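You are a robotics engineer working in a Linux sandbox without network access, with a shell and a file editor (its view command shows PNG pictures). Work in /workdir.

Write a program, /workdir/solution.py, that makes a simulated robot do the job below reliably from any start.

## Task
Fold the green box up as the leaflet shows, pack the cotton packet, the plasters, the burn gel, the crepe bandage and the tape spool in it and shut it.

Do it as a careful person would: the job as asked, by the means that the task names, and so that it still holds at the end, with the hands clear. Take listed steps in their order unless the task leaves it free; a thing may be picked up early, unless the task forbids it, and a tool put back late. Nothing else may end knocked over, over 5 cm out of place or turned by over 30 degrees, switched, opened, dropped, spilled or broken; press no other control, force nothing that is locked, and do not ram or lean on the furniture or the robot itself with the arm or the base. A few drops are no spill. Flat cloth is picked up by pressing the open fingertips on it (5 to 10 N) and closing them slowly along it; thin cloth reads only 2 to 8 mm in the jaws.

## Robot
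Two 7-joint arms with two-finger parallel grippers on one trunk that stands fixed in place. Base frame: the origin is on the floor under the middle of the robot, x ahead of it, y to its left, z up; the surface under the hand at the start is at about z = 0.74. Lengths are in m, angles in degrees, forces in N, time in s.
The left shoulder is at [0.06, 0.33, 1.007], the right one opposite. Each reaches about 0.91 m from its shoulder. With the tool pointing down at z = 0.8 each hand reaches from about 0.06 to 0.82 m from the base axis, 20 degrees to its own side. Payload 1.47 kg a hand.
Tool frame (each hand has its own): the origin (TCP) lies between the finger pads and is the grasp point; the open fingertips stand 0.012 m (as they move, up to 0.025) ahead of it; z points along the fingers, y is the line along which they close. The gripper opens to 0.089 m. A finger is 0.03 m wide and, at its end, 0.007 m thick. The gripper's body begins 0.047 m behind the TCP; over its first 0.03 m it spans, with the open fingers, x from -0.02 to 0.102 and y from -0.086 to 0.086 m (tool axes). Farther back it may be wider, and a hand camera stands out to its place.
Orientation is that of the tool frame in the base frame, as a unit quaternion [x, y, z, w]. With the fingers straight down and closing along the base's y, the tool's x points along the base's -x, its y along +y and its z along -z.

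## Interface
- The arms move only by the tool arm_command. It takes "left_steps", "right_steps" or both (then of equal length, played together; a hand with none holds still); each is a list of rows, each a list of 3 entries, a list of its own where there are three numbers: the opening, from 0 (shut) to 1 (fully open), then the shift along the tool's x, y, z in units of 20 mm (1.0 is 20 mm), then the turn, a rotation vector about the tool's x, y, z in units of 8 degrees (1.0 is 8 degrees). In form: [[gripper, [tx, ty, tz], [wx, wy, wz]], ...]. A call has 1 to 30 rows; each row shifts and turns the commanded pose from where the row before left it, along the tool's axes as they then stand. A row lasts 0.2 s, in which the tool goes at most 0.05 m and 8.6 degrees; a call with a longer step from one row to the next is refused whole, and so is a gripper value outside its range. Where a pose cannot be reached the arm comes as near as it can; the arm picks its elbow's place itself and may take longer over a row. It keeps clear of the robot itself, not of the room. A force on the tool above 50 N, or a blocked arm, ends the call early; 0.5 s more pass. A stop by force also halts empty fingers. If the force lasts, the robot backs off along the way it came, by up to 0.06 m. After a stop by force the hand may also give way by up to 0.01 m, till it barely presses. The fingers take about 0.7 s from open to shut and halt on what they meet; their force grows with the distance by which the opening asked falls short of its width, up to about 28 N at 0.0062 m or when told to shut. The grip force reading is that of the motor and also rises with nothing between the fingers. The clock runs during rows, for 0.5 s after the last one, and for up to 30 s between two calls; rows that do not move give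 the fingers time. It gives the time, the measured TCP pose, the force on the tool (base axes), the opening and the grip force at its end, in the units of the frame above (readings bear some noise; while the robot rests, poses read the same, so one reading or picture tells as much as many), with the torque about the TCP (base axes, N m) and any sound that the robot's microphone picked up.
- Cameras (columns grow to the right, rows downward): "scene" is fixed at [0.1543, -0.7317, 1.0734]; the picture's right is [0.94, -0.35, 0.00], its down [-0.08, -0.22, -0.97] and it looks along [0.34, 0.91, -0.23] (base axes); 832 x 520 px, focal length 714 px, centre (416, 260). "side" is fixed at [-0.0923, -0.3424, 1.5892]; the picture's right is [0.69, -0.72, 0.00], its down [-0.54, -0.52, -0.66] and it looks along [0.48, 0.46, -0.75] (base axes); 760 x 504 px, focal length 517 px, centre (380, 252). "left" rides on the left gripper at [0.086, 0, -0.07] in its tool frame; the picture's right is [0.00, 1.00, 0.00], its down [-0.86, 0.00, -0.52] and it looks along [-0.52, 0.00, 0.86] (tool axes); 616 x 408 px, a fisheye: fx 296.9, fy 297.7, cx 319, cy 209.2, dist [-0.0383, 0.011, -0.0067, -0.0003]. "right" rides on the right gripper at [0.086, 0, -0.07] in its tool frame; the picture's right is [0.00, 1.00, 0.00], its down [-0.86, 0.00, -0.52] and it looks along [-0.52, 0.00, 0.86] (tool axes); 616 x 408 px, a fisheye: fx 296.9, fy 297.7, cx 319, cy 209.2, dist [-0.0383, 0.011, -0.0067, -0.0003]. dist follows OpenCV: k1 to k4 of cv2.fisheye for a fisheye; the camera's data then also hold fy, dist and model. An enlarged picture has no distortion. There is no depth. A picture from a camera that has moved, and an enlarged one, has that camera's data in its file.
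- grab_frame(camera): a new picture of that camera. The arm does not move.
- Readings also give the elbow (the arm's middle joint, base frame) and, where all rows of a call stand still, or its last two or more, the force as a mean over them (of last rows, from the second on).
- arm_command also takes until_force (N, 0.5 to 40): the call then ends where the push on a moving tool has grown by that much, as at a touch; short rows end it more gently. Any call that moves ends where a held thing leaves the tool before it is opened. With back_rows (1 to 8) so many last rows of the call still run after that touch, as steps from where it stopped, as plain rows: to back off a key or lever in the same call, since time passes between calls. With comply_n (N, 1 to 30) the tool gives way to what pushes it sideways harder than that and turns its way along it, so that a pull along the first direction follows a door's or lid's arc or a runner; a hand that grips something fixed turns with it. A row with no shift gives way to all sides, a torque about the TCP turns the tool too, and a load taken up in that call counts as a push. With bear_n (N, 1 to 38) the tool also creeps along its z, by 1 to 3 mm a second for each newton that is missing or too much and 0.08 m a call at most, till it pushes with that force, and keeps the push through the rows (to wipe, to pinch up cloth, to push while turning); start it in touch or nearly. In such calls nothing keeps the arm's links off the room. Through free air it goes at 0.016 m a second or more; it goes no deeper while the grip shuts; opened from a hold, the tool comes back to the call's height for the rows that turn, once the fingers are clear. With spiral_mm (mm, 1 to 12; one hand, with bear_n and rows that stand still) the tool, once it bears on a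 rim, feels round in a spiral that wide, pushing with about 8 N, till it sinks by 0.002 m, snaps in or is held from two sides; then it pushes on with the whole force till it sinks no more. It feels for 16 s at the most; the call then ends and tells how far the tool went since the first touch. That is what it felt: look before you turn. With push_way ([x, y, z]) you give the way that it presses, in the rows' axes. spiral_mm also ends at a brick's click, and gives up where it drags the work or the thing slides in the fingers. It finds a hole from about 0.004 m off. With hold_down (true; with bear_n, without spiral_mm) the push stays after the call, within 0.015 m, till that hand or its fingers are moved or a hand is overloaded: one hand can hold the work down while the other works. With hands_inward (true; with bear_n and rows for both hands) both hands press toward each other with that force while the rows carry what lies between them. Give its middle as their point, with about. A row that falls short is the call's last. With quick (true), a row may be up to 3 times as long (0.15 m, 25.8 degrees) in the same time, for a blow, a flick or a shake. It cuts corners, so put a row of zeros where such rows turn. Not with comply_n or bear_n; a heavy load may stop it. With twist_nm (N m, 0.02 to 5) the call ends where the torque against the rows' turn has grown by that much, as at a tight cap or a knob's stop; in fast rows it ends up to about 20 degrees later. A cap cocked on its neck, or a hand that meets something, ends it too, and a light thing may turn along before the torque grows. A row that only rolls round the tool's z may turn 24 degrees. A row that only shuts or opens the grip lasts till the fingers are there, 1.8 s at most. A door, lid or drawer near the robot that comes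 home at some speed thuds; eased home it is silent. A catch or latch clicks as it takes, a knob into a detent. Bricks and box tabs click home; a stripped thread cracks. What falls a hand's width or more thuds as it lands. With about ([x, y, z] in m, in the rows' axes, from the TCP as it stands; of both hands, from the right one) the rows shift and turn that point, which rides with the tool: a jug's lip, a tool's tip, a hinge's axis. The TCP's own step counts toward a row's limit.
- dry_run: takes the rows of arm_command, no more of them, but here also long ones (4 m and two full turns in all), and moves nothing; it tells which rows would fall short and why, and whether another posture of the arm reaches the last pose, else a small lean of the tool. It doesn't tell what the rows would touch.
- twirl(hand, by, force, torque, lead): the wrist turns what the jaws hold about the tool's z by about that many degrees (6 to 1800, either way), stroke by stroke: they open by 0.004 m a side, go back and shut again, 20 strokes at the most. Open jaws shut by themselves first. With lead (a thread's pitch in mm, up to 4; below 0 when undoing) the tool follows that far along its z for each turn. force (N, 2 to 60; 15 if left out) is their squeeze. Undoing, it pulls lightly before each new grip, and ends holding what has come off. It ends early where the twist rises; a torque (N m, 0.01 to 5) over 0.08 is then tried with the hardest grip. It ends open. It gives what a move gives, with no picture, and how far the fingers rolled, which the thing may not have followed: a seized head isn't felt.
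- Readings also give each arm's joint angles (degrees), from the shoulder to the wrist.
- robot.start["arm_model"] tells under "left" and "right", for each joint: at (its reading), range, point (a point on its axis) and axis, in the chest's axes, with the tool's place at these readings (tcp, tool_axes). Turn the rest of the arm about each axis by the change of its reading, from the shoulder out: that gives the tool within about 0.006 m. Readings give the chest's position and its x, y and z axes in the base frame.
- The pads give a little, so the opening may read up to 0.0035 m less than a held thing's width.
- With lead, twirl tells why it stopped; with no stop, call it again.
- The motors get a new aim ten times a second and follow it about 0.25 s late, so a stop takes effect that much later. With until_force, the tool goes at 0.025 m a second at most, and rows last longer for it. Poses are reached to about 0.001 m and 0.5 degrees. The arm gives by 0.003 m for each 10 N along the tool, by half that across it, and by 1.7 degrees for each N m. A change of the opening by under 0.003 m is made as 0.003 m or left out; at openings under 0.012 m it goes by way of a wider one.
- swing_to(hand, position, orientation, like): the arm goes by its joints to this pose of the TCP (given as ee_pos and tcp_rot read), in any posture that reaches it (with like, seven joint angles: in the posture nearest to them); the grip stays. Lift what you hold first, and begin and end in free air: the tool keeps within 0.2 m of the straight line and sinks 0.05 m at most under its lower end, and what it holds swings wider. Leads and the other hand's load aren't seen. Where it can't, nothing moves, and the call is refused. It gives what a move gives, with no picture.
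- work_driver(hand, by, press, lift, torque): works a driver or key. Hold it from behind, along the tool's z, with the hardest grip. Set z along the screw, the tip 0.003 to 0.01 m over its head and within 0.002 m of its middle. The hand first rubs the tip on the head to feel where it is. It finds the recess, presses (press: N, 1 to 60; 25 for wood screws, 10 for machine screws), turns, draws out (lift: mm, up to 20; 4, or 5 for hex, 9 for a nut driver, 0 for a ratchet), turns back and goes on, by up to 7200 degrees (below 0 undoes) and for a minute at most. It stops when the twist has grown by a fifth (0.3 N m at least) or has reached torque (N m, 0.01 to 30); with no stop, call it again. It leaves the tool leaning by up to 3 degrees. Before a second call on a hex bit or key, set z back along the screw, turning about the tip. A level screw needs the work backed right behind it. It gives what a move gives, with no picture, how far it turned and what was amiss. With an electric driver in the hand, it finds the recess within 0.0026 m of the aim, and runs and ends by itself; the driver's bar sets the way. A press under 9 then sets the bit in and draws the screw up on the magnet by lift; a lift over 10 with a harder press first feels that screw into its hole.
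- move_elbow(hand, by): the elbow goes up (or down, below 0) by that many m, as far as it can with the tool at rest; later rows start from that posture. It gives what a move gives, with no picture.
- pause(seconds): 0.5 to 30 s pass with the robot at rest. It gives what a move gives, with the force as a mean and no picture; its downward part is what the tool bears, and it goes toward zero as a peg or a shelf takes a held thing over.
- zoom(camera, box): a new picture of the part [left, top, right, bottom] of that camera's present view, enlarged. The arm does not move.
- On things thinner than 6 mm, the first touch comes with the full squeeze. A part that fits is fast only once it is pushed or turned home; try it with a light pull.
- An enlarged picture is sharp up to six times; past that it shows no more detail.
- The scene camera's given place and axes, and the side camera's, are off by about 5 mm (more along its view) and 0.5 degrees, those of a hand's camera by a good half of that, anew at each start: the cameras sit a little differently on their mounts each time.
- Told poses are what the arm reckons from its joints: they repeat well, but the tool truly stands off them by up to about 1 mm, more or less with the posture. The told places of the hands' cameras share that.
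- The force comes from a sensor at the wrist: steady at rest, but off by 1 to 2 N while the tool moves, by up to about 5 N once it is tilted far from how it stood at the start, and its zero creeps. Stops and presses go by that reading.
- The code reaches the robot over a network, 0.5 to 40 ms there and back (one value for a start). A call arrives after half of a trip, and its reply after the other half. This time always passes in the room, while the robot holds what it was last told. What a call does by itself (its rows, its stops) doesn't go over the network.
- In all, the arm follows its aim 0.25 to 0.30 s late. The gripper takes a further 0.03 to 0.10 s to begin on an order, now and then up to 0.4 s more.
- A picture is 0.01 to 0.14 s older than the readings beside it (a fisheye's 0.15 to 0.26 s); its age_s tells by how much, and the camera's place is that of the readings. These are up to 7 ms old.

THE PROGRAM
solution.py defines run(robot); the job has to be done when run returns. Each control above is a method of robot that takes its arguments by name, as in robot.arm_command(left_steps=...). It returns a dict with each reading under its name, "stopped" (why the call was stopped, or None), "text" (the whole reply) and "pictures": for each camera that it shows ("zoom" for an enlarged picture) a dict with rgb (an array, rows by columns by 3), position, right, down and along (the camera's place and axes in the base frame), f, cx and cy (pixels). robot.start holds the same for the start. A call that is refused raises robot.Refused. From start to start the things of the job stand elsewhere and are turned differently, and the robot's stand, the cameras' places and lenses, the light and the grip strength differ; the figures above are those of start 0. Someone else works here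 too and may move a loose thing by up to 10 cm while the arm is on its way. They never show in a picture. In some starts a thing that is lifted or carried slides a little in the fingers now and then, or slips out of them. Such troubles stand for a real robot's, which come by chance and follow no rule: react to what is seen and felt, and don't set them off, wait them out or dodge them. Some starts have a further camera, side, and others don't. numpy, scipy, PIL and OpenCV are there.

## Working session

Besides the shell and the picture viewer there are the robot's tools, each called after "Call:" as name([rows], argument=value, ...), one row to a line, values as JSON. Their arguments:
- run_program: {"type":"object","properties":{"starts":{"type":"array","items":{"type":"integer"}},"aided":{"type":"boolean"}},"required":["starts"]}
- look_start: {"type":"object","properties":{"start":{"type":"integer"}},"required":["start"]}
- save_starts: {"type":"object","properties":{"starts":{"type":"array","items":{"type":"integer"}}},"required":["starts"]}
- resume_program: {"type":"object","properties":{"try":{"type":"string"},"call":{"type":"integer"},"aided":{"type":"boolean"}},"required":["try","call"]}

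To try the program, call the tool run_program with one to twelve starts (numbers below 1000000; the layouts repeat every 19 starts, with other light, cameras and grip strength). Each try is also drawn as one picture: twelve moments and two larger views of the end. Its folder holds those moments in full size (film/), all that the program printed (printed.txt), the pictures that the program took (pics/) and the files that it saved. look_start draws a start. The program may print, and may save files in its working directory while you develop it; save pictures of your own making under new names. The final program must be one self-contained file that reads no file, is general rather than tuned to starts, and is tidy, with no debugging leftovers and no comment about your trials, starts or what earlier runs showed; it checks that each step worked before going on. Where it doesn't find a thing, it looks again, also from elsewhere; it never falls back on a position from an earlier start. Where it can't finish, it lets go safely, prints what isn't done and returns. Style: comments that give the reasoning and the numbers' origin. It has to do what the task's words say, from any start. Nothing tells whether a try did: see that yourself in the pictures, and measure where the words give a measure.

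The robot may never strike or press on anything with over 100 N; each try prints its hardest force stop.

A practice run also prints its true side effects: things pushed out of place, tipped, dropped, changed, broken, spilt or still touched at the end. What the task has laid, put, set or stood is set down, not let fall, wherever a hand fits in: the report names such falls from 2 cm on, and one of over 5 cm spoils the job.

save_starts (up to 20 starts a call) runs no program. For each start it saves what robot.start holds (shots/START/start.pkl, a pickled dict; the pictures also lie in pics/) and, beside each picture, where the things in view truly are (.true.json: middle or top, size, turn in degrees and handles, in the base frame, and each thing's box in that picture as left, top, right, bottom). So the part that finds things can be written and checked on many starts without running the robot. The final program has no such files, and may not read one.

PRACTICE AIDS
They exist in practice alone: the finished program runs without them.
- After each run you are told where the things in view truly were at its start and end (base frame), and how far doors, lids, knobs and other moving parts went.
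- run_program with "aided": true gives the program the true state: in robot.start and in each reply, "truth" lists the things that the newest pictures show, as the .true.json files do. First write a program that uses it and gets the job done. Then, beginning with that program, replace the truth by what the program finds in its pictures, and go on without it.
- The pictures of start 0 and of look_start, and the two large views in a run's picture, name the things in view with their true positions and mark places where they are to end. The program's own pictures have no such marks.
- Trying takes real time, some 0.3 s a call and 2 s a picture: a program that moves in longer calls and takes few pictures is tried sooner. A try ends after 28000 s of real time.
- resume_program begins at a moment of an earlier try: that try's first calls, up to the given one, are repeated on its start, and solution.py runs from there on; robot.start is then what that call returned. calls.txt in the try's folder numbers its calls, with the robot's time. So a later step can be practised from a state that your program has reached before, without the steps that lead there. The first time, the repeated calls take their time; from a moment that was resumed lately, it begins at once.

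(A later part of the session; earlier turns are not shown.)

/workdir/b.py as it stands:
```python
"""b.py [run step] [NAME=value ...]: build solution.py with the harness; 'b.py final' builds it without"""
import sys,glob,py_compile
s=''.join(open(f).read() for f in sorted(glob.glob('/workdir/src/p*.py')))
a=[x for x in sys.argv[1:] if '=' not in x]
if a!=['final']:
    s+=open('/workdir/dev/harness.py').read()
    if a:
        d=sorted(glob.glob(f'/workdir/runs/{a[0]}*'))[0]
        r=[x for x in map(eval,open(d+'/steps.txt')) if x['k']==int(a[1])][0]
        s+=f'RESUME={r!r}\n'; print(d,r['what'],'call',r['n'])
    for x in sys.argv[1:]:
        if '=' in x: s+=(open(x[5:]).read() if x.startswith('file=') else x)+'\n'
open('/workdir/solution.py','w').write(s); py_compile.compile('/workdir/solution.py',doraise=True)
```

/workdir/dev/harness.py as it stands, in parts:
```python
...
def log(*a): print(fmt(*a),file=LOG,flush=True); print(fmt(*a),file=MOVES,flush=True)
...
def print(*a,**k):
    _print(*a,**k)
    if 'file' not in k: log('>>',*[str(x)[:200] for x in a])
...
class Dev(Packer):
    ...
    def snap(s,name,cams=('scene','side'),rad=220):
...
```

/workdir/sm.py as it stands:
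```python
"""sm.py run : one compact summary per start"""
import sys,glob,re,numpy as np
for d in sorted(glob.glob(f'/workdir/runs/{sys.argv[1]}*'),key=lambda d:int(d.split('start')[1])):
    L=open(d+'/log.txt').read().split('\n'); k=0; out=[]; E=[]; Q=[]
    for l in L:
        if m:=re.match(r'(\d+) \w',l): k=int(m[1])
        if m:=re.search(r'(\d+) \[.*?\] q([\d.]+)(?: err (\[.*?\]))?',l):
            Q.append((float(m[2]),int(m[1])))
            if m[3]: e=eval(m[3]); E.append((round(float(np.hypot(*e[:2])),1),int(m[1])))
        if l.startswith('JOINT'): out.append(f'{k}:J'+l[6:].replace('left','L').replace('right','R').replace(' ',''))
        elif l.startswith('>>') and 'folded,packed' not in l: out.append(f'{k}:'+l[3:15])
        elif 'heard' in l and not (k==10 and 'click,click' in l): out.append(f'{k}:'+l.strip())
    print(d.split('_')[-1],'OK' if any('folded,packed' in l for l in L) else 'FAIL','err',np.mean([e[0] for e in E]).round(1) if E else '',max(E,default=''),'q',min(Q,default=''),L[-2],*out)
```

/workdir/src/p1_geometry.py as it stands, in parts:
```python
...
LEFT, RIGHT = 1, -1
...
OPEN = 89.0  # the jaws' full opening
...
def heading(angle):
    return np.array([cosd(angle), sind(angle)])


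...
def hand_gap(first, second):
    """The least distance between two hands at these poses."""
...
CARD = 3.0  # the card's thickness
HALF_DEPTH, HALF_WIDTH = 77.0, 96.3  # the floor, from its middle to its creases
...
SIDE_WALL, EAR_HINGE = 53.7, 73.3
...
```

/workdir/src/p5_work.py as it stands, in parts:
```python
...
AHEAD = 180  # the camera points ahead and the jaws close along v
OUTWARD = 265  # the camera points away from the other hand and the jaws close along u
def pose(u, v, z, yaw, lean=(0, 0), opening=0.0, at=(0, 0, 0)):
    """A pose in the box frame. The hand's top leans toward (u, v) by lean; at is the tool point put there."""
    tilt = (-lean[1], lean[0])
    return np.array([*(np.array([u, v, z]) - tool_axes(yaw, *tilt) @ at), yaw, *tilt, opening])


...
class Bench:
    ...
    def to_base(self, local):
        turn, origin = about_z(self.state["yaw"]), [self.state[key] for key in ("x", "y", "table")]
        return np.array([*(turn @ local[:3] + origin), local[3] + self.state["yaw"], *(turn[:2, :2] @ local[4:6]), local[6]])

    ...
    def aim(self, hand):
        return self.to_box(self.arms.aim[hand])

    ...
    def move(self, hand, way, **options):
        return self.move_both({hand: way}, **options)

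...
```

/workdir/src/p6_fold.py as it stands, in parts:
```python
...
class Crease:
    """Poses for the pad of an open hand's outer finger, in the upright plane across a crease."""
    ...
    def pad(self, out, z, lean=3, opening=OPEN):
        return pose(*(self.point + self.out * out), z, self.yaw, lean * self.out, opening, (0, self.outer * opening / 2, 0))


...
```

Call:
run_program(starts=[6,7,10,11,12,13,14,15], aided=true)

```text
start 6: the program ran to its end; ended at 772 s after 525 calls; force stops 1, the hardest at 50 N; side effects: none; picture: runs/083_start6/film.png
truly, at the start (base frame, m): green box middle [0.379, 0.168, 0.741], turned -107.0 degrees; cotton packet middle [0.465, -0.063, 0.761], turned -71.0 degrees; green box inside top [0.381, 0.167, 0.743], turned -107.0 degrees; plasters middle [0.401, -0.166, 0.759], turned -85.0 degrees; burn gel middle [0.286, -0.139, 0.76], turned -75.0 degrees; crepe bandage middle [0.483, -0.157, 0.761], turned -79.0 degrees; tape spool middle [0.368, -0.073, 0.758], turned -79.0 degrees; goods board middle [0.382, -0.121, 0.744], turned -79.0 degrees; green box back wall middle [0.478, 0.137, 0.741], turned to -0.0 degrees (shut 90.0, open 0.0); green box right back ear middle [0.44, 0.02, 0.741], turned to 0.0 degrees (shut 90.0, open 0.0); green box lid middle [0.571, 0.107, 0.741], turned to 0.0 degrees (shut 90.0, open 0.0); green box right side middle [0.342, 0.05, 0.741], turned to 0.0 degrees (shut 90.0, open 0.0); green box left back ear middle [0.514, 0.254, 0.741], turned to 0.0 degrees (shut 90.0, open 0.0); green box right lid wing middle [0.541, -0.001, 0.741], turned to -0.0 degrees (shut 90.0, open 0.0); green box left side middle [0.416, 0.285, 0.741], turned to -0.0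 degrees (shut 90.0, open 0.0); green box front wall middle [0.281, 0.198, 0.741], turned to -0.0 degrees (shut 90.0, open 0.0)
truly, at the end (base frame, m): green box middle [0.391, 0.156, 0.741], turned -90.0 degrees; cotton packet middle [0.369, 0.211, 0.755], turned 0.0 degrees; green box inside top [0.392, 0.156, 0.743], turned -90.0 degrees; plasters middle [0.366, 0.099, 0.753], turned 0.0 degrees; burn gel middle [0.378, 0.152, 0.754], turned 0.0 degrees; crepe bandage middle [0.436, 0.202, 0.755], turned 22.0 degrees; tape spool middle [0.433, 0.111, 0.752], turned -9.0 degrees; green box right lid wing middle [0.394, 0.064, 0.774], turned to 89.6 degrees (shut 90.0, open 0.0); green box left lid wing middle [0.395, 0.248, 0.774], turned to 91.0 degrees (shut 90.0, open 0.0); green box right side middle [0.39, 0.06, 0.768], turned to 90.7 degrees (shut 90.0, open 0.0); green box left side middle [0.391, 0.252, 0.768], turned to 91.3 degrees (shut 90.0, open 0.0); green box right back ear middle [0.464, 0.089, 0.768], turned to 89.5 degrees (shut 90.0, open 0.0); green box left back ear middle [0.465, 0.222, 0.767], turned to 89.5 degrees (shut 90.0, open 0.0); goods board middle [0.382, -0.121, 0.744], turned -79.0 degrees; green box lid middle [0.398, 0.156, 0.794], turned to 92.6 degrees (shut 90.0, open 0.0); green box back wall middle [0.468, 0.156, 0.768], turned to 87.6 degrees (shut 90.0, open 0.0)
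truly, parts that move: green box back wall turns from 90 (shut) to 0 (open) degrees: -0 at the start, -0.1 to 87.6 on the way, 87.6 at the end; green box right back ear turns from 90 (shut) to 0 (open) degrees: 0 at the start, -59.9 to 167.9 on the way, 89.5 at the end; green box lid turns from 90 (shut) to 0 (open) degrees: 0 at the start, -0.6 to 92.6 on the way, 92.6 at the end; green box right side turns from 90 (shut) to 0 (open) degrees: 0 at the start, 0 to 155.2 on the way, 90.7 at the end; green box left back ear turns from 90 (shut) to 0 (open) degrees: 0 at the start, -64.3 to 163.9 on the way, 89.5 at the end; green box right lid wing turns from 90 (shut) to 0 (open) degrees: -0 at the start, -0 to 152.7 on the way, 89.6 at the end; green box left side turns from 90 (shut) to 0 (open) degrees: -0 at the start, -0 to 156.5 on the way, 91.3 at the end; green box front wall turns from 90 (shut) to 0 (open) degrees: -0 at the start, -0 to 90.6 on the way, 89.5 at the end
Trouble with raising the right side: stopped in row 17 (left hand): the force on the tool passed its limit at 50 N (the readings are from after the stop); the commanded pose is now the measured one
Trouble with raising the right side: the box has been moved
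The box is folded, packed and shut.

start 7: the program ran to its end; ended at 791 s after 546 calls; force stops 1, the hardest at 50 N; side effects: none; picture: runs/083_start7/film.png
truly, at the start (base frame, m): green box middle [0.374, 0.158, 0.741], turned -100.0 degrees; cotton packet middle [0.473, -0.076, 0.761], turned -88.0 degrees; green box inside top [0.376, 0.158, 0.743], turned -100.0 degrees; plasters middle [0.382, -0.158, 0.759], turned -102.0 degrees; burn gel middle [0.279, -0.1, 0.76], turned -92.0 degrees; crepe bandage middle [0.463, -0.172, 0.761], turned -96.0 degrees; tape spool middle [0.377, -0.059, 0.758], turned -96.0 degrees; green box left lid wing middle [0.595, 0.234, 0.741], turned to 0.0 degrees (shut 90.0, open 0.0); green box left back ear middle [0.496, 0.262, 0.741], turned to 0.0 degrees (shut 90.0, open 0.0); green box lid middle [0.572, 0.124, 0.741], turned to 0.0 degrees (shut 90.0, open 0.0); green box back wall middle [0.476, 0.141, 0.741], turned to -0.0 degrees (shut 90.0, open 0.0); green box lid flap middle [0.664, 0.108, 0.741], turned to 0.0 degrees (shut 90.0, open 0.0); green box left side middle [0.395, 0.28, 0.741], turned to 0.0 degrees (shut 90.0, open 0.0); green box right lid wing middle [0.556, 0.013, 0.741], turned to 0.0 degrees (shut 90.0, open 0.0); green box right back ear middle [0.454, 0.02, 0.741], turned to 0.0 degrees (shut 90.0, open 0.0); goods board middle [0.377, -0.109, 0.744], turned -96.0 degrees
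truly, at the end (base frame, m): green box middle [0.391, 0.457, 0.741], turned -176.0 degrees; cotton packet middle [0.443, 0.482, 0.755], turned -86.0 degrees; green box inside top [0.391, 0.456, 0.743], turned -176.0 degrees; plasters middle [0.318, 0.467, 0.753], turned -86.0 degrees; burn gel middle [0.38, 0.462, 0.754], turned -86.0 degrees; crepe bandage middle [0.435, 0.411, 0.755], turned -78.0 degrees; tape spool middle [0.333, 0.404, 0.752], turned -105.0 degrees; green box lid flap middle [0.399, 0.328, 0.928], turned to 69.6 degrees (shut 90.0, open 0.0); green box lid middle [0.4, 0.325, 0.847], turned to 35.4 degrees (shut 90.0, open 0.0); green box right lid wing middle [0.307, 0.338, 0.854], turned to 89.9 degrees (shut 90.0, open 0.0); green box left lid wing middle [0.49, 0.35, 0.854], turned to 89.6 degrees (shut 90.0, open 0.0); green box back wall middle [0.397, 0.361, 0.759], turned to 41.7 degrees (shut 90.0, open 0.0); green box right back ear middle [0.329, 0.379, 0.768], turned to 88.0 degrees (shut 90.0, open 0.0); green box left back ear middle [0.462, 0.388, 0.767], turned to 88.4 degrees (shut 90.0, open 0.0); goods board middle [0.377, -0.109, 0.744], turned -96.0 degrees; green box right side middle [0.295, 0.451, 0.768], turned to 90.8 degrees (shut 90.0, open 0.0)
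truly, parts that move: green box left lid wing turns from 90 (shut) to 0 (open) degrees: 0 at the start, 0 to 152.2 on the way, 89.6 at the end; green box left back ear turns from 90 (shut) to 0 (open) degrees: 0 at the start, -65.5 to 165.4 on the way, 88.4 at the end; green box lid turns from 90 (shut) to 0 (open) degrees: 0 at the start, -1.5 to 74.4 on the way, 35.4 at the end; green box back wall turns from 90 (shut) to 0 (open) degrees: -0 at the start, -0.1 to 49 on the way, 41.7 at the end; green box lid flap turns from 90 (shut) to 0 (open) degrees: 0 at the start, 0 to 131 on the way, 69.6 at the end; green box left side turns from 90 (shut) to 0 (open) degrees: 0 at the start, 0 to 156.9 on the way, 91.3 at the end; green box right lid wing turns from 90 (shut) to 0 (open) degrees: 0 at the start, 0 to 155 on the way, 89.9 at the end; green box right back ear turns from 90 (shut) to 0 (open) degrees: 0 at the start, -59.7 to 167 on the way, 88 at the end
Trouble with raising the right side: stopped in row 17 (left hand): the force on the tool passed its limit at 50 N (the readings are from after the stop); the commanded pose is now the measured one
Trouble with raising the right side: the box has been moved
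Not right yet: shutting the lid.
Stopped: the box is not to be seen as it should be.

start 10: the program ran to its end; ended at 734 s after 499 calls; force stops 0; side effects: none; picture: runs/083_start10/film.png
truly, at the start (base frame, m): green box middle [0.422, 0.195, 0.741], turned -94.0 degrees; cotton packet middle [0.523, -0.044, 0.761], turned -83.0 degrees; green box inside top [0.423, 0.195, 0.743], turned -94.0 degrees; plasters middle [0.441, -0.133, 0.759], turned -97.0 degrees; burn gel middle [0.333, -0.084, 0.76], turned -87.0 degrees; crepe bandage middle [0.522, -0.14, 0.761], turned -91.0 degrees; tape spool middle [0.427, -0.035, 0.758], turned -91.0 degrees; goods board middle [0.431, -0.085, 0.744], turned -91.0 degrees; green box right side middle [0.413, 0.073, 0.741], turned to 0.0 degrees (shut 90.0, open 0.0); green box back wall middle [0.525, 0.188, 0.741], turned to -0.0 degrees (shut 90.0, open 0.0); green box right back ear middle [0.515, 0.065, 0.741], turned to 0.0 degrees (shut 90.0, open 0.0); green box front wall middle [0.319, 0.203, 0.741], turned to -0.0 degrees (shut 90.0, open 0.0); green box right front ear middle [0.311, 0.08, 0.741], turned to -0.0 degrees (shut 90.0, open 0.0); green box wall top middle [0.289, 0.205, 0.741], turned to -0.0 degrees (shut 90.0, open 0.0); green box left side middle [0.431, 0.318, 0.741], turned to 0.0 degrees (shut 90.0, open 0.0); green box lid middle [0.622, 0.181, 0.741], turned to 0.0 degrees (shut 90.0, open 0.0)
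truly, at the end (base frame, m): green box middle [0.36, 0.286, 0.741], turned -115.0 degrees; cotton packet middle [0.363, 0.343, 0.755], turned -24.0 degrees; green box inside top [0.362, 0.285, 0.743], turned -115.0 degrees; plasters middle [0.316, 0.236, 0.753], turned -23.0 degrees; burn gel middle [0.348, 0.284, 0.754], turned -23.0 degrees; crepe bandage middle [0.423, 0.308, 0.755], turned -14.0 degrees; tape spool middle [0.383, 0.221, 0.752], turned -44.0 degrees; green box lid flap middle [0.439, 0.249, 0.933], turned to 66.8 degrees (shut 90.0, open 0.0); green box left lid wing middle [0.48, 0.331, 0.856], turned to 90.2 degrees (shut 90.0, open 0.0); green box lid middle [0.459, 0.239, 0.854], turned to 41.8 degrees (shut 90.0, open 0.0); green box right lid wing middle [0.401, 0.166, 0.856], turned to 92.3 degrees (shut 90.0, open 0.0); green box wall top middle [0.294, 0.318, 0.794], turned to 94.0 degrees (shut 90.0, open 0.0); green box left side middle [0.401, 0.373, 0.768], turned to 91.3 degrees (shut 90.0, open 0.0); green box left back ear middle [0.455, 0.315, 0.767], turned to 90.0 degrees (shut 90.0, open 0.0); green box inner wall middle [0.297, 0.316, 0.768], turned to 85.2 degrees (shut 90.0, open 0.0); green box front wall middle [0.291, 0.319, 0.768], turned to 89.5 degrees (shut 90.0, open 0.0)
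truly, parts that move: green box right side turns from 90 (shut) to 0 (open) degrees: 0 at the start, 0 to 156.4 on the way, 91.1 at the end; green box back wall turns from 90 (shut) to 0 (open) degrees: -0 at the start, -0 to 49.6 on the way, 49.6 at the end; green box right back ear turns from 90 (shut) to 0 (open) degrees: 0 at the start, -63.8 to 167.7 on the way, 89.3 at the end; green box front wall turns from 90 (shut) to 0 (open) degrees: -0 at the start, -0 to 90.6 on the way, 89.5 at the end; green box right front ear turns from 90 (shut) to 0 (open) degrees: -0 at the start, -63.8 to 164 on the way, 89.6 at the end; green box wall top turns from 90 (shut) to 0 (open) degrees: -0 at the start, -0 to 97.9 on the way, 94 at the end; green box left side turns from 90 (shut) to 0 (open) degrees: 0 at the start, 0 to 157.7 on the way, 91.3 at the end; green box lid turns from 90 (shut) to 0 (open) degrees: 0 at the start, -1.5 to 76.1 on the way, 41.8 at the end
Not right yet: shutting the lid.
Stopped: the box is not to be seen as it should be.

start 11: the program ran to its end; ended at 855 s after 591 calls; force stops 0; side effects: none; picture: runs/083_start11/film.png
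truly, at the start (base frame, m): green box middle [0.443, 0.16, 0.741], turned -105.0 degrees; cotton packet middle [0.522, -0.071, 0.761], turned -76.0 degrees; green box inside top [0.444, 0.16, 0.743], turned -105.0 degrees; plasters middle [0.449, -0.169, 0.759], turned -90.0 degrees; burn gel middle [0.337, -0.131, 0.76], turned -80.0 degrees; crepe bandage middle [0.531, -0.167, 0.761], turned -84.0 degrees; tape spool middle [0.425, -0.073, 0.758], turned -84.0 degrees; green box right side middle [0.41, 0.041, 0.741], turned to 0.0 degrees (shut 90.0, open 0.0); green box right front ear middle [0.311, 0.069, 0.741], turned to -0.0 degrees (shut 90.0, open 0.0); green box front wall middle [0.343, 0.188, 0.741], turned to -0.0 degrees (shut 90.0, open 0.0); green box wall top middle [0.314, 0.196, 0.741], turned to -0.0 degrees (shut 90.0, open 0.0); goods board middle [0.434, -0.122, 0.744], turned -84.0 degrees; green box inner wall middle [0.286, 0.203, 0.741], turned to -0.0 degrees (shut 90.0, open 0.0); green box right back ear middle [0.509, 0.014, 0.741], turned to 0.0 degrees (shut 90.0, open 0.0); green box back wall middle [0.542, 0.133, 0.741], turned to -0.0 degrees (shut 90.0, open 0.0); green box left side middle [0.476, 0.279, 0.741], turned to 0.0 degrees (shut 90.0, open 0.0)
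truly, at the end (base frame, m): green box middle [0.367, 0.357, 0.741], turned -169.0 degrees; cotton packet middle [0.418, 0.394, 0.755], turned -80.0 degrees; green box inside top [0.367, 0.356, 0.743], turned -169.0 degrees; plasters middle [0.297, 0.377, 0.753], turned -79.0 degrees; burn gel middle [0.359, 0.376, 0.754], turned -78.0 degrees; crepe bandage middle [0.417, 0.325, 0.755], turned -61.0 degrees; tape spool middle [0.327, 0.305, 0.752], turned -91.0 degrees; green box lid flap middle [0.388, 0.245, 0.93], turned to 64.7 degrees (shut 90.0, open 0.0); green box lid middle [0.39, 0.235, 0.848], turned to 42.4 degrees (shut 90.0, open 0.0); green box left lid wing middle [0.476, 0.271, 0.853], turned to 90.1 degrees (shut 90.0, open 0.0); green box right lid wing middle [0.295, 0.237, 0.853], turned to 88.5 degrees (shut 90.0, open 0.0); green box wall top middle [0.353, 0.43, 0.794], turned to 93.3 degrees (shut 90.0, open 0.0); green box left back ear middle [0.446, 0.297, 0.767], turned to 89.2 degrees (shut 90.0, open 0.0); green box right back ear middle [0.315, 0.273, 0.768], turned to 89.0 degrees (shut 90.0, open 0.0); green box back wall middle [0.384, 0.262, 0.759], turned to 41.0 degrees (shut 90.0, open 0.0); green box left side middle [0.461, 0.375, 0.768], turned to 91.3 degrees (shut 90.0, open 0.0)
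truly, parts that move: green box right side turns from 90 (shut) to 0 (open) degrees: 0 at the start, 0 to 153.2 on the way, 90.7 at the end; green box right front ear turns from 90 (shut) to 0 (open) degrees: -0 at the start, -53.1 to 164 on the way, 89.6 at the end; green box front wall turns from 90 (shut) to 0 (open) degrees: -0 at the start, -0 to 90.6 on the way, 89.5 at the end; green box wall top turns from 90 (shut) to 0 (open) degrees: -0 at the start, -0 to 97.7 on the way, 93.3 at the end; green box inner wall turns from 90 (shut) to 0 (open) degrees: -0 at the start, -1.6 to 110.9 on the way, 85.9 at the end; green box right back ear turns from 90 (shut) to 0 (open) degrees: 0 at the start, -53.1 to 167.6 on the way, 89 at the end; green box back wall turns from 90 (shut) to 0 (open) degrees: -0 at the start, -0.1 to 76.9 on the way, 41 at the end; green box left side turns from 90 (shut) to 0 (open) degrees: 0 at the start, 0 to 156.9 on the way, 91.3 at the end
Not right yet: shutting the lid.
Trouble with shutting the lid: the box keeps moving
Stopped: the box is not to be seen as it should be.

start 12: the program ran to its end; ended at 724 s after 500 calls; force stops 0; side effects: none; picture: runs/083_start12/film.png
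truly, at the start (base frame, m): green box middle [0.416, 0.166, 0.741], turned -76.0 degrees; cotton packet middle [0.456, -0.068, 0.761], turned -76.0 degrees; green box inside top [0.417, 0.167, 0.743], turned -76.0 degrees; plasters middle [0.384, -0.165, 0.759], turned -90.0 degrees; burn gel middle [0.271, -0.128, 0.76], turned -80.0 degrees; crepe bandage middle [0.466, -0.163, 0.761], turned -84.0 degrees; tape spool middle [0.359, -0.069, 0.758], turned -84.0 degrees; green box right side middle [0.446, 0.047, 0.741], turned to 0.0 degrees (shut 90.0, open 0.0); green box back wall middle [0.516, 0.192, 0.741], turned to -0.0 degrees (shut 90.0, open 0.0); green box right back ear middle [0.545, 0.072, 0.741], turned to 0.0 degrees (shut 90.0, open 0.0); green box front wall middle [0.315, 0.141, 0.741], turned to -0.0 degrees (shut 90.0, open 0.0); green box right front ear middle [0.346, 0.022, 0.741], turned to -0.0 degrees (shut 90.0, open 0.0); green box wall top middle [0.286, 0.134, 0.741], turned to -0.0 degrees (shut 90.0, open 0.0); green box left side middle [0.385, 0.286, 0.741], turned to 0.0 degrees (shut 90.0, open 0.0); green box inner wall middle [0.258, 0.126, 0.741], turned to -0.0 degrees (shut 90.0, open 0.0); green box lid middle [0.611, 0.216, 0.741], turned to 0.0 degrees (shut 90.0, open 0.0)
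truly, at the end (base frame, m): green box middle [0.391, 0.154, 0.741], turned -90.0 degrees; cotton packet middle [0.369, 0.209, 0.755], turned 0.0 degrees; green box inside top [0.393, 0.154, 0.743], turned -90.0 degrees; plasters middle [0.364, 0.097, 0.753], turned 0.0 degrees; burn gel middle [0.382, 0.149, 0.754], turned -1.0 degrees; crepe bandage middle [0.435, 0.198, 0.755], turned 17.0 degrees; tape spool middle [0.363, -0.069, 0.758], turned -83.0 degrees; green box wall top middle [0.318, 0.154, 0.794], turned to 93.5 degrees (shut 90.0, open 0.0); green box right side middle [0.391, 0.058, 0.768], turned to 90.8 degrees (shut 90.0, open 0.0); green box right back ear middle [0.465, 0.088, 0.768], turned to 89.4 degrees (shut 90.0, open 0.0); green box inner wall middle [0.321, 0.154, 0.768], turned to 85.7 degrees (shut 90.0, open 0.0); green box right lid wing middle [0.557, 0.063, 0.836], turned to 90.5 degrees (shut 90.0, open 0.0); green box right front ear middle [0.318, 0.087, 0.768], turned to 89.6 degrees (shut 90.0, open 0.0); green box front wall middle [0.314, 0.154, 0.768], turned to 89.5 degrees (shut 90.0, open 0.0); green box back wall middle [0.489, 0.154, 0.758], turned to 37.9 degrees (shut 90.0, open 0.0); green box lid middle [0.566, 0.155, 0.818], turned to -0.6 degrees (shut 90.0, open 0.0)
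truly, parts that move: green box right side turns from 90 (shut) to 0 (open) degrees: 0 at the start, 0 to 154.8 on the way, 90.8 at the end; green box back wall turns from 90 (shut) to 0 (open) degrees: -0 at the start, -0.1 to 41.2 on the way, 37.9 at the end; green box right back ear turns from 90 (shut) to 0 (open) degrees: 0 at the start, -58.4 to 167.1 on the way, 89.4 at the end; green box front wall turns from 90 (shut) to 0 (open) degrees: -0 at the start, -0 to 90.6 on the way, 89.5 at the end; green box right front ear turns from 90 (shut) to 0 (open) degrees: -0 at the start, -58.5 to 164.3 on the way, 89.6 at the end; green box wall top turns from 90 (shut) to 0 (open) degrees: -0 at the start, -0 to 97.7 on the way, 93.5 at the end; green box left side turns from 90 (shut) to 0 (open) degrees: 0 at the start, 0 to 157.8 on the way, 91.3 at the end; green box inner wall turns from 90 (shut) to 0 (open) degrees: -0 at the start, -0.9 to 110.6 on the way, 85.7 at the end
Not right yet: bringing the blank into reach.
Trouble with packing the burn gel: it slipped out of the fingers
Trouble with packing the tape spool: it is not held well enough to go into its place
Trouble with packing the tape spool: right hand out of reach, approached as far as the arm can: row 12 (row 12: joint 1 at its end (1 is at the shoulder); short by 0.018 m and 7.0 degrees)
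Stopped: right hand out of reach, approached as far as the arm can: row 2 (row 2: joint 1 at its end (1 is at the shoulder); short by 0.03 m and 0.0 degrees).

start 13: the program ran to its end; ended at 776 s after 528 calls; force stops 0; side effects: none; picture: runs/083_start13/film.png
truly, at the start (base frame, m): green box middle [0.394, 0.187, 0.741], turned -97.0 degrees; cotton packet middle [0.522, -0.061, 0.761], turned -83.0 degrees; green box inside top [0.396, 0.187, 0.743], turned -97.0 degrees; plasters middle [0.439, -0.15, 0.759], turned -97.0 degrees; burn gel middle [0.331, -0.101, 0.76], turned -87.0 degrees; crepe bandage middle [0.521, -0.157, 0.761], turned -91.0 degrees; tape spool middle [0.425, -0.052, 0.758], turned -91.0 degrees; green box back wall middle [0.497, 0.174, 0.741], turned to -0.0 degrees (shut 90.0, open 0.0); green box right side middle [0.379, 0.065, 0.741], turned to 0.0 degrees (shut 90.0, open 0.0); green box right back ear middle [0.48, 0.052, 0.741], turned to 0.0 degrees (shut 90.0, open 0.0); goods board middle [0.429, -0.102, 0.744], turned -91.0 degrees; green box front wall middle [0.292, 0.2, 0.741], turned to -0.0 degrees (shut 90.0, open 0.0); green box left side middle [0.41, 0.309, 0.741], turned to 0.0 degrees (shut 90.0, open 0.0); green box lid middle [0.594, 0.162, 0.741], turned to 0.0 degrees (shut 90.0, open 0.0); green box left back ear middle [0.511, 0.296, 0.741], turned to 0.0 degrees (shut 90.0, open 0.0); green box right front ear middle [0.277, 0.078, 0.741], turned to -0.0 degrees (shut 90.0, open 0.0)
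truly, at the end (base frame, m): green box middle [0.295, 0.117, 0.741], turned -90.0 degrees; cotton packet middle [0.274, 0.173, 0.755], turned 0.0 degrees; green box inside top [0.297, 0.117, 0.743], turned -90.0 degrees; plasters middle [0.272, 0.059, 0.753], turned 0.0 degrees; burn gel middle [0.283, 0.114, 0.754], turned 0.0 degrees; crepe bandage middle [0.345, 0.163, 0.755], turned 10.0 degrees; tape spool middle [0.341, 0.073, 0.752], turned -21.0 degrees; green box right lid wing middle [0.369, 0.024, 0.852], turned to 88.6 degrees (shut 90.0, open 0.0); green box left lid wing middle [0.37, 0.209, 0.852], turned to 88.7 degrees (shut 90.0, open 0.0); green box lid flap middle [0.353, 0.117, 0.925], turned to 73.0 degrees (shut 90.0, open 0.0); green box lid middle [0.39, 0.117, 0.853], turned to 50.6 degrees (shut 90.0, open 0.0); green box right back ear middle [0.368, 0.05, 0.768], turned to 90.7 degrees (shut 90.0, open 0.0); green box left back ear middle [0.369, 0.184, 0.768], turned to 89.2 degrees (shut 90.0, open 0.0); green box left side middle [0.296, 0.213, 0.768], turned to 90.8 degrees (shut 90.0, open 0.0); green box right side middle [0.295, 0.021, 0.768], turned to 90.8 degrees (shut 90.0, open 0.0); goods board middle [0.429, -0.102, 0.744], turned -91.0 degrees
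truly, parts that move: green box back wall turns from 90 (shut) to 0 (open) degrees: -0 at the start, -0.1 to 51.5 on the way, 51.5 at the end; green box right side turns from 90 (shut) to 0 (open) degrees: 0 at the start, 0 to 155.4 on the way, 90.8 at the end; green box right back ear turns from 90 (shut) to 0 (open) degrees: 0 at the start, -60.5 to 167.1 on the way, 90.7 at the end; green box front wall turns from 90 (shut) to 0 (open) degrees: -0 at the start, -0 to 90.6 on the way, 89.5 at the end; green box left side turns from 90 (shut) to 0 (open) degrees: 0 at the start, 0 to 156 on the way, 90.8 at the end; green box lid turns from 90 (shut) to 0 (open) degrees: 0 at the start, -0.9 to 84.6 on the way, 50.6 at the end; green box left back ear turns from 90 (shut) to 0 (open) degrees: 0 at the start, -62.6 to 163.9 on the way, 89.2 at the end; green box right front ear turns from 90 (shut) to 0 (open) degrees: -0 at the start, -60.5 to 163.8 on the way, 89.6 at the end
Not right yet: shutting the lid.
Trouble with shutting the lid: the box has been moved
Stopped: the box is not to be seen as it should be.

start 14: the program ran to its end; ended at 834 s after 575 calls; force stops 1, the hardest at 50 N; side effects: none; picture: runs/083_start14/film.png
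truly, at the start (base frame, m): green box middle [0.445, 0.154, 0.741], turned -110.0 degrees; cotton packet middle [0.513, -0.055, 0.761], turned -75.0 degrees; green box inside top [0.446, 0.153, 0.743], turned -110.0 degrees; plasters middle [0.442, -0.154, 0.759], turned -89.0 degrees; burn gel middle [0.329, -0.12, 0.76], turned -79.0 degrees; crepe bandage middle [0.524, -0.151, 0.761], turned -83.0 degrees; tape spool middle [0.416, -0.059, 0.758], turned -83.0 degrees; goods board middle [0.427, -0.108, 0.744], turned -83.0 degrees; green box right side middle [0.403, 0.038, 0.741], turned to -0.0 degrees (shut 90.0, open 0.0); green box back wall middle [0.542, 0.119, 0.741], turned to 0.0 degrees (shut 90.0, open 0.0); green box right back ear middle [0.5, 0.004, 0.741], turned to -0.0 degrees (shut 90.0, open 0.0); green box front wall middle [0.348, 0.189, 0.741], turned to -0.0 degrees (shut 90.0, open 0.0); green box right front ear middle [0.307, 0.073, 0.741], turned to 0.0 degrees (shut 90.0, open 0.0); green box wall top middle [0.319, 0.199, 0.741], turned to -0.0 degrees (shut 90.0, open 0.0); green box left side middle [0.486, 0.27, 0.741], turned to -0.0 degrees (shut 90.0, open 0.0); green box lid middle [0.634, 0.086, 0.741], turned to 0.0 degrees (shut 90.0, open 0.0)
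truly, at the end (base frame, m): green box middle [0.391, 0.156, 0.741], turned -90.0 degrees; cotton packet middle [0.369, 0.212, 0.755], turned 0.0 degrees; green box inside top [0.393, 0.156, 0.743], turned -90.0 degrees; plasters middle [0.365, 0.099, 0.753], turned 0.0 degrees; burn gel middle [0.379, 0.152, 0.754], turned 0.0 degrees; crepe bandage middle [0.434, 0.202, 0.755], turned 20.0 degrees; tape spool middle [0.434, 0.112, 0.752], turned -13.0 degrees; goods board middle [0.426, -0.107, 0.744], turned -83.0 degrees; green box left lid wing middle [0.394, 0.248, 0.774], turned to 88.8 degrees (shut 90.0, open 0.0); green box right lid wing middle [0.395, 0.064, 0.774], turned to 88.8 degrees (shut 90.0, open 0.0); green box left side middle [0.39, 0.252, 0.768], turned to 90.6 degrees (shut 90.0, open 0.0); green box right side middle [0.391, 0.06, 0.768], turned to 90.7 degrees (shut 90.0, open 0.0); green box left back ear middle [0.464, 0.223, 0.768], turned to 89.5 degrees (shut 90.0, open 0.0); green box right back ear middle [0.465, 0.09, 0.768], turned to 89.5 degrees (shut 90.0, open 0.0); green box lid middle [0.398, 0.156, 0.794], turned to 92.7 degrees (shut 90.0, open 0.0); green box back wall middle [0.469, 0.156, 0.768], turned to 87.6 degrees (shut 90.0, open 0.0)
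truly, parts that move: green box right side turns from 90 (shut) to 0 (open) degrees: -0 at the start, -0 to 156.9 on the way, 90.7 at the end; green box back wall turns from 90 (shut) to 0 (open) degrees: 0 at the start, 0 to 87.6 on the way, 87.6 at the end; green box right back ear turns from 90 (shut) to 0 (open) degrees: -0 at the start, -65.5 to 166.9 on the way, 89.5 at the end; green box front wall turns from 90 (shut) to 0 (open) degrees: -0 at the start, -0 to 90.6 on the way, 89.5 at the end; green box right front ear turns from 90 (shut) to 0 (open) degrees: 0 at the start, -65.6 to 163.3 on the way, 89.6 at the end; green box wall top turns from 90 (shut) to 0 (open) degrees: -0 at the start, -0 to 97.7 on the way, 93 at the end; green box left side turns from 90 (shut) to 0 (open) degrees: -0 at the start, -0 to 155.6 on the way, 90.6 at the end; green box lid turns from 90 (shut) to 0 (open) degrees: 0 at the start, -0.6 to 92.7 on the way, 92.7 at the end
Not right yet: bringing the blank into reach.
Trouble with raising the right side: stopped in row 17 (left hand): the force on the tool passed its limit at 50 N (the readings are from after the stop); the commanded pose is now the measured one
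Trouble with raising the right side: the box has been moved
Not right yet: checking the packed goods.
The box is folded, packed and shut.

start 15: the program ran to its end; ended at 794 s after 544 calls; force stops 0; side effects: none; picture: runs/083_start15/film.png
truly, at the start (base frame, m): green box middle [0.367, 0.153, 0.741], turned -87.0 degrees; cotton packet middle [0.504, -0.051, 0.761], turned -73.0 degrees; green box inside top [0.369, 0.153, 0.743], turned -87.0 degrees; plasters middle [0.437, -0.152, 0.759], turned -87.0 degrees; burn gel middle [0.323, -0.121, 0.76], turned -77.0 degrees; crepe bandage middle [0.519, -0.146, 0.761], turned -81.0 degrees; tape spool middle [0.407, -0.058, 0.758], turned -81.0 degrees; goods board middle [0.42, -0.106, 0.744], turned -81.0 degrees; green box back wall middle [0.47, 0.159, 0.741], turned to -0.0 degrees (shut 90.0, open 0.0); green box right back ear middle [0.477, 0.036, 0.741], turned to 0.0 degrees (shut 90.0, open 0.0); green box lid middle [0.568, 0.165, 0.741], turned to 0.0 degrees (shut 90.0, open 0.0); green box right side middle [0.374, 0.03, 0.741], turned to 0.0 degrees (shut 90.0, open 0.0); green box left back ear middle [0.462, 0.282, 0.741], turned to 0.0 degrees (shut 90.0, open 0.0); green box left side middle [0.359, 0.276, 0.741], turned to 0.0 degrees (shut 90.0, open 0.0); green box right front ear middle [0.272, 0.024, 0.741], turned to -0.0 degrees (shut 90.0, open 0.0); green box right lid wing middle [0.578, 0.053, 0.741], turned to 0.0 degrees (shut 90.0, open 0.0)
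truly, at the end (base frame, m): green box middle [0.388, 0.297, 0.741], turned -156.0 degrees; cotton packet middle [0.429, 0.336, 0.755], turned -66.0 degrees; green box inside top [0.389, 0.295, 0.743], turned -156.0 degrees; plasters middle [0.323, 0.293, 0.753], turned -66.0 degrees; burn gel middle [0.378, 0.306, 0.754], turned -66.0 degrees; crepe bandage middle [0.45, 0.27, 0.755], turned -45.0 degrees; tape spool middle [0.363, 0.237, 0.752], turned -76.0 degrees; green box lid flap middle [0.421, 0.222, 0.933], turned to 62.2 degrees (shut 90.0, open 0.0); green box lid middle [0.431, 0.199, 0.853], turned to 45.6 degrees (shut 90.0, open 0.0); green box right lid wing middle [0.338, 0.18, 0.854], turned to 89.4 degrees (shut 90.0, open 0.0); green box left lid wing middle [0.507, 0.255, 0.854], turned to 89.5 degrees (shut 90.0, open 0.0); green box wall top middle [0.358, 0.364, 0.794], turned to 93.5 degrees (shut 90.0, open 0.0); green box inner wall middle [0.36, 0.36, 0.768], turned to 85.7 degrees (shut 90.0, open 0.0); green box front wall middle [0.357, 0.367, 0.768], turned to 89.5 degrees (shut 90.0, open 0.0); green box right side middle [0.3, 0.258, 0.768], turned to 90.2 degrees (shut 90.0, open 0.0); green box right front ear middle [0.297, 0.337, 0.768], turned to 89.6 degrees (shut 90.0, open 0.0)
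truly, parts that move: green box back wall turns from 90 (shut) to 0 (open) degrees: -0 at the start, -0.3 to 57.8 on the way, 48.4 at the end; green box right back ear turns from 90 (shut) to 0 (open) degrees: 0 at the start, -50.8 to 167.6 on the way, 88.7 at the end; green box lid turns from 90 (shut) to 0 (open) degrees: 0 at the start, -1.1 to 78.2 on the way, 45.6 at the end; green box right side turns from 90 (shut) to 0 (open) degrees: 0 at the start, 0 to 152.6 on the way, 90.2 at the end; green box left back ear turns from 90 (shut) to 0 (open) degrees: 0 at the start, -60.4 to 165.1 on the way, 89.9 at the end; green box left side turns from 90 (shut) to 0 (open) degrees: 0 at the start, 0 to 155.4 on the way, 91.3 at the end; green box right front ear turns from 90 (shut) to 0 (open) degrees: -0 at the start, -50.9 to 162.3 on the way, 89.6 at the end; green box right lid wing turns from 90 (shut) to 0 (open) degrees: 0 at the start, 0 to 153 on the way, 89.4 at the end
Not right yet: shutting the lid.
Stopped: the box is not to be seen as it should be.
```

```bash
cd /workdir; python3 sm.py 083
```

```text
start6 OK err 0.8 (1.7, 156) q (0.8, 201) end 525 real 946 3:Trouble with 3:Trouble with 26:J511R[164,-40,-107,158,23,-36,13]
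start7 FAIL err 7.5 (299.6, 544) q (0.07, 544) end 546 real 966 3:Trouble with 3:Trouble with 26:J516L[-110,30,140,164,-57,35,168] 26:Not right ye 26:Stopped: the
start10 FAIL err 4.2 (134.6, 497) q (0.11, 497) end 499 real 907 26:Not right ye 26:Stopped: the
start11 FAIL err 8.6 (83.5, 573) q (0.33, 589) end 591 real 1087 26:Not right ye 26:Trouble with 26:Stopped: the
start12 FAIL err 1.0 (2.1, 382) q (0.8, 182) end 500 real 850 1:Not right ye 22:Trouble with 22:J441R[87,24,-41,129,28,36,-163] 24:Trouble with 24:J498R[175,-62,-94,95,-63,84,-78] 24:Trouble with 24:Stopped: rig
start13 FAIL err 1.2 (10.6, 526) q (0.0, 526) end 528 real 982 26:Not right ye 26:Trouble with 26:Stopped: the
start14 OK err 1.0 (2.1, 371) q (0.79, 217) end 575 real 1012 1:Not right ye 3:Trouble with 3:Trouble with 25:Not right ye
start15 FAIL err 4.5 (76.9, 526) q (0.55, 542) end 544 real 980 26:Not right ye 26:Stopped: the
```

```bash
cd /workdir; for s in 10 13 14; do awk '/^26 /{on=1} on' runs/083_start$s/moves.txt | grep -v moved | head -12 | cut -c1-215 | sed 's/^\(#[0-9]*\) [0-9.]* /\1 /'; done
```

```text
26 shutting the lid #461 t673
#462 L [206.5,5.6,206.7] F [0.3,0.2,0.4] g54.7/0.0 J[-3,55,44,43,-23,114,119] R [-85.3,-82.5,206] F [0.2,0,-0.1] g0.0/22.7 J[70,-20,-8,153,57,8,7] 
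  look 465 [390,156,0] q0.96 err [-0.6,2.6,0.3] BW=37 LBE=94 RW=92(94)
#466 L [206.6,5.3,111.4] F [0,0,0] g54.4/0.1 J[-9,56,46,60,-25,99,120] R [-84.5,-82.2,79.9] F [-0.2,-0.4,-0.1] g0.0/22.5 J[81,3,-22,144,129,14,-66] box [376,153,0,0] 
#467 R [-83.6,-81.7,59.7] F [-2.2,-5.6,17.5] g0.0/23.0 J[81,6,-22,144,134,18,-72] 
#468 R [-83.6,-81.7,59.5] F [-1.2,-3.2,22.9] g0.0/22.1 J[80,6,-23,144,135,19,-73] 
#469 R [-83.5,-81.5,59.2] F [-1.1,-2.6,26] g0.0/22.6 J[80,6,-23,144,136,20,-73] 
#470 R [-83.6,-81.6,59.4] F [0.6,0.9,24.4] g0.0/22.6 J[80,6,-23,144,136,20,-74] 
#471 L [-64.1,6,119.6] F [0.7,-0.7,0.9] g79.9/0.9 J[-30,-35,58,149,36,63,91] other [0.4,0.8,24] J[80,6,-23,144,136,20,-74] LID=54 
#472 L [-49.3,5.7,113.8] F [-0.7,0.4,1.5] g79.9/0.1 J[-36,-29,62,146,33,61,92] other [-0.1,0.9,24.2] J[80,6,-23,144,136,20,-74] FLAP=65 
#473 L [-39.3,5.6,74.2] F [-3.6,-0.1,1.9] g43.9/1.9 J[3,-29,42,175,1,7,134] other [0.2,0.9,24.3] J[80,6,-23,144,136,20,-74] LID=76 FLAP=125 
#474 L [-62.6,4.2,63.2] F [8.8,0.9,11] g83.5/7.0 J[15,-15,18,160,9,33,116] other [-7.1,-4.6,28.9] J[80,6,-23,145,136,20,-74] LID=71 FLAP=94 box [363,161,0,8] 
26 shutting the lid #469 t689
#470 L [206,5.6,205.3] F [0.1,0.2,0.2] g56.2/0.1 J[-1,56,43,40,-23,115,117] R [-85.3,-81,206.3] F [0.9,-1.3,-0.5] g0.0/22.5 J[72,-20,-10,153,54,6,10] 
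  look 473 [391,154,-0] q0.96 err [-0.9,-0.8,-0.1] BW=37
#474 L [206.5,4.6,113.6] F [0.1,0.4,0] g56.2/0.0 J[-8,56,44,59,-24,99,120] R [-84.5,-81.8,79.5] F [0.3,-0.1,0.1] g0.0/22.7 J[93,3,-34,144,130,15,-66] box [386,155,0,0] 
#475 R [-84.4,-80.8,56.4] F [-1.6,-3.3,13.6] g0.0/23.1 J[92,8,-34,144,135,20,-71] 
#476 R [-84.2,-80.8,56.5] F [-1.6,-5.3,25.2] g0.0/22.1 J[92,8,-34,144,136,20,-72] 
#477 R [-84.7,-80.7,56.6] F [-1.1,-1.6,25] g0.0/22.6 J[92,7,-34,144,136,21,-73] 
#478 L [-63.3,4.8,119.8] F [0.3,0.1,1.6] g79.6/0.3 J[-27,-31,56,148,33,61,94] other [-0.9,-1.3,24.9] J[92,7,-34,144,136,21,-73] LID=57 
#479 L [-48.3,4.3,114.6] F [0.8,0.5,0.7] g79.6/0.6 J[-33,-26,60,145,30,60,95] other [-1.4,-1.5,25.5] J[92,7,-34,144,136,21,-73] 
#480 L [-39.3,4.2,73.3] F [-2.1,-0.1,1.3] g44.1/1.8 J[2,-28,42,174,-4,7,138] other [-1.4,-1.6,25.5] J[92,7,-34,144,137,21,-73] LID=77 FLAP=112 
#481 L [-63.4,3.7,64.1] F [5.3,3.8,13.7] g83.1/7.0 J[15,-15,19,160,7,33,118] other [-3.7,-2.9,24.5] J[92,7,-34,145,136,21,-73] LID=85 FLAP=26 
#483 L [-63.2,3.6,88.4] F [0.3,0.3,-0.2] g80.3/0.0 J[16,-18,18,157,8,41,116] other [-2.2,-2.7,23.8] J[92,7,-34,145,137,21,-73] FLAP=35 
26 shutting the lid #554 t790
#555 L [207.7,4.7,203.2] F [0.9,-0.1,1.4] g55.1/0.1 J[0,55,38,40,-19,114,116] R [-84.9,-82.9,203.4] F [-0.1,0.1,-0.2] g0.0/22.6 J[67,-20,-5,152,63,8,1] 
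  look 558 [390,155,0] q0.94 err [-1.3,-0.2,0.3] BW=37
#559 L [208.1,5.7,110.9] F [-0.4,0,0] g55.1/0.0 J[-6,54,39,60,-21,98,118] R [-84.6,-82.2,79.4] F [0,0.1,-0.1] g0.0/23.5 J[72,2,-12,144,129,14,-66] 
#560 R [-84.4,-81,55.4] F [-2.2,-2,10.4] g0.0/22.9 J[71,7,-13,143,136,18,-74] 
#561 R [-83.8,-81.1,54.9] F [-1.7,-5.2,20.7] g0.0/22.6 J[71,7,-13,144,138,19,-76] 
#562 R [-84.1,-81.1,54.9] F [-1,-1.2,22.4] g0.0/22.8 J[71,7,-14,144,138,19,-77] 
#563 R [-84.7,-81,54.8] F [-1,-1.4,25.2] g0.0/22.5 J[71,7,-14,144,139,20,-78] 
#564 L [-63.7,4.3,118.6] F [0.1,-0.4,0] g79.9/0.6 J[-22,-28,52,149,29,59,98] other [-1.5,-1.9,25.3] J[71,7,-14,144,139,20,-78] LID=59 
#565 L [-47.8,4.3,113.7] F [-0.5,-0.4,0.4] g79.9/0.2 J[-27,-22,54,146,25,58,100] other [-1.2,-1.3,24.6] J[71,7,-14,144,139,20,-78] 
#566 L [-39.5,4.1,72.4] F [-4.2,-0.2,-0.2] g43.9/1.6 J[3,-28,42,174,-5,8,139] other [-1.2,-1.8,25.1] J[71,7,-14,144,139,20,-78] LID=79 FLAP=104 
#567 L [-69.4,4.1,55] F [-0.6,0,-0.1] g79.9/0.0 J[15,-14,20,160,8,33,118] other [-2.1,-2,25.6] J[71,7,-14,144,139,20,-78] LID=92 FLAP=88 
```

```bash
cd /workdir; for s in 6 7 14 10 11 12; do awk '/^[0-9]+ /{on=($1==3)} on' runs/083_start$s/moves.txt | grep -B1 -m1 "RS=1[2-9][0-9]" | cut -c1-175 | sed 's/^\(#[0-9]*\) /\1 /'; done; python3 - <<'E'
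exec(open('/workdir/t/base.py').read())
for hand,v in ((-1,35),(1,-55)):
    c=Crease((0, hand * HALF_WIDTH), hand * 90, hand * AHEAD); contact = pose(0, v, CARD+4, -hand * OUTWARD, (0, -hand * 21))
    print([round(hand_gap(contact,c.pad(*(0.78 * SIDE_WALL * heading(a) + (0, CARD / 2)), np.interp(a, [0, 30], [25, 30]),np.interp(a, [50, 110], [OPEN, 30])))) for a in (100,115,130,145,160,163)])
E
```

```text
#70 99.4 other [0.7,1.3,25.3] J[15,7,-9,147,40,35,42] R [0.5,-113,10.7] F [0.1,-0.3,-0.3] g88.8/0.1 J[57,27,-4,119,6,32,64] RS=15 
#71 103.4 R [1.2,-50.2,34.2] F [0.1,-1.7,2.4] g30.4/0.0 J[34,26,23,127,31,1,37] RS=130 box [405,212,0,-15] row 17 (left hand): the force on the tool passed its limit 
#69 98.2 other [-3.4,2.7,27.6] J[11,6,-4,148,40,33,44] R [-0.1,-113.1,10.9] F [-0.1,0,0.2] g88.4/0.2 J[56,26,-4,120,5,32,62] RS=13 
#70 102.1 R [1.3,-49.7,33.4] F [-0.2,-1.4,3] g30.8/0.0 J[32,26,25,128,31,2,34] RS=124 box [407,213,0,-14] row 17 (left hand): the force on the tool passed its limit 
#87 116.0 other [-0.4,2.2,25.6] J[18,8,-12,146,41,36,41] R [-0.1,-113.3,10] F [0.3,0.1,-0.1] g88.8/0.0 J[59,28,-6,118,8,32,62] RS=14 
#88 120.0 R [1.4,-49.3,34.2] F [0.4,-0.5,2.2] g30.7/0.0 J[36,27,21,126,33,1,35] RS=130 box [413,215,0,-16] row 17 (left hand): the force on the tool passed its limit 
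#65 94.6 other [-2,1.8,24.2] J[16,7,-10,147,41,34,43] R [-0.7,-112.6,10.5] F [-0.1,0.1,0] g88.6/0.0 J[60,28,-8,117,9,32,57] RS=14 
#66 99.1 other [-2.1,6.2,23.1] J[16,7,-10,147,41,34,44] R [0.7,-51.3,22.2] F [-1.9,-16.8,8.8] g33.1/6.5 J[34,29,22,124,39,3,25] RS=148 RFE=-29 RBE=-29 box [409,205,0,-12] 
#69 98.9 other [0,2,24.9] J[18,8,-12,145,40,36,41] R [-0.4,-113.1,11] F [0,0,0.1] g88.8/0.0 J[59,28,-7,118,8,32,61] RS=14 box [411,202,0,-15] 
#70 103.4 other [0.6,3.8,24.2] J[18,8,-12,145,40,36,41] R [0.4,-50.1,23.8] F [-2.9,-12.2,8.1] g33.3/5.0 J[35,28,22,125,35,1,32] RS=147 RFE=-28 RBE=-28 box [411,204,0,-15] 
#86 113.4 other [-3,0.8,29.1] J[6,6,0,148,40,33,45] R [-0.6,-113.2,10.6] F [0.2,0,0.4] g88.8/0.0 J[61,28,-8,118,10,32,56] RS=14 
#87 117.8 other [-2,4.3,28.3] J[6,6,0,148,40,33,45] R [1,-51.3,22.6] F [-1.8,-13.6,8.5] g34.0/5.9 J[36,28,21,124,41,4,23] RS=147 RFE=-28 RBE=-28 box [405,202,0,-11] 
[52, 47, 38, 32, 31, 32]
[72, 67, 58, 51, 49, 49]
```

```bash
cd /workdir; cat > dev/x.py <<'E'
def raise_side(self, hand):
    self.state.update(ST); crease=Crease((0, hand * HALF_WIDTH), hand * 90, hand * AHEAD); length=SIDE_WALL; bend=163
    self.arms.aim[RIGHT]=self.to_base(crease.pad(length+7,8)); self.arms.aim[LEFT][6]=0
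    arc = [crease.pad(*(0.78 * length * heading(a) + (0, CARD / 2)), np.interp(a, [0, 30], [25, 30]),
                          np.interp(a, [50, 110], [OPEN, 30])) for a in (*range(10, bend, 15), bend)]
    try: self.move(hand, [crease.pad(length + 5, 5, 25), *arc[:N]], speed=60)
    except Mishap as m: log(m)
    log(self.arms.reading['text']); self.snap('x',rad=130)
    raise Done
Dev.raise_side=raise_side
E
python3 - <<'E'
L=[eval(l) for l in open('/workdir/runs/083_start6/looks.txt')]
s=[r for r in L if r['n']>71][0]['state']; open('/workdir/dev/x.py','a').write('ST='+repr({k:s[k] for k in ('x','y','yaw')})+'\n')
E
python3 b.py 083_start6 3 file=dev/x.py N=99
```

```text
/workdir/runs/083_start6 raising the right side call 54
```

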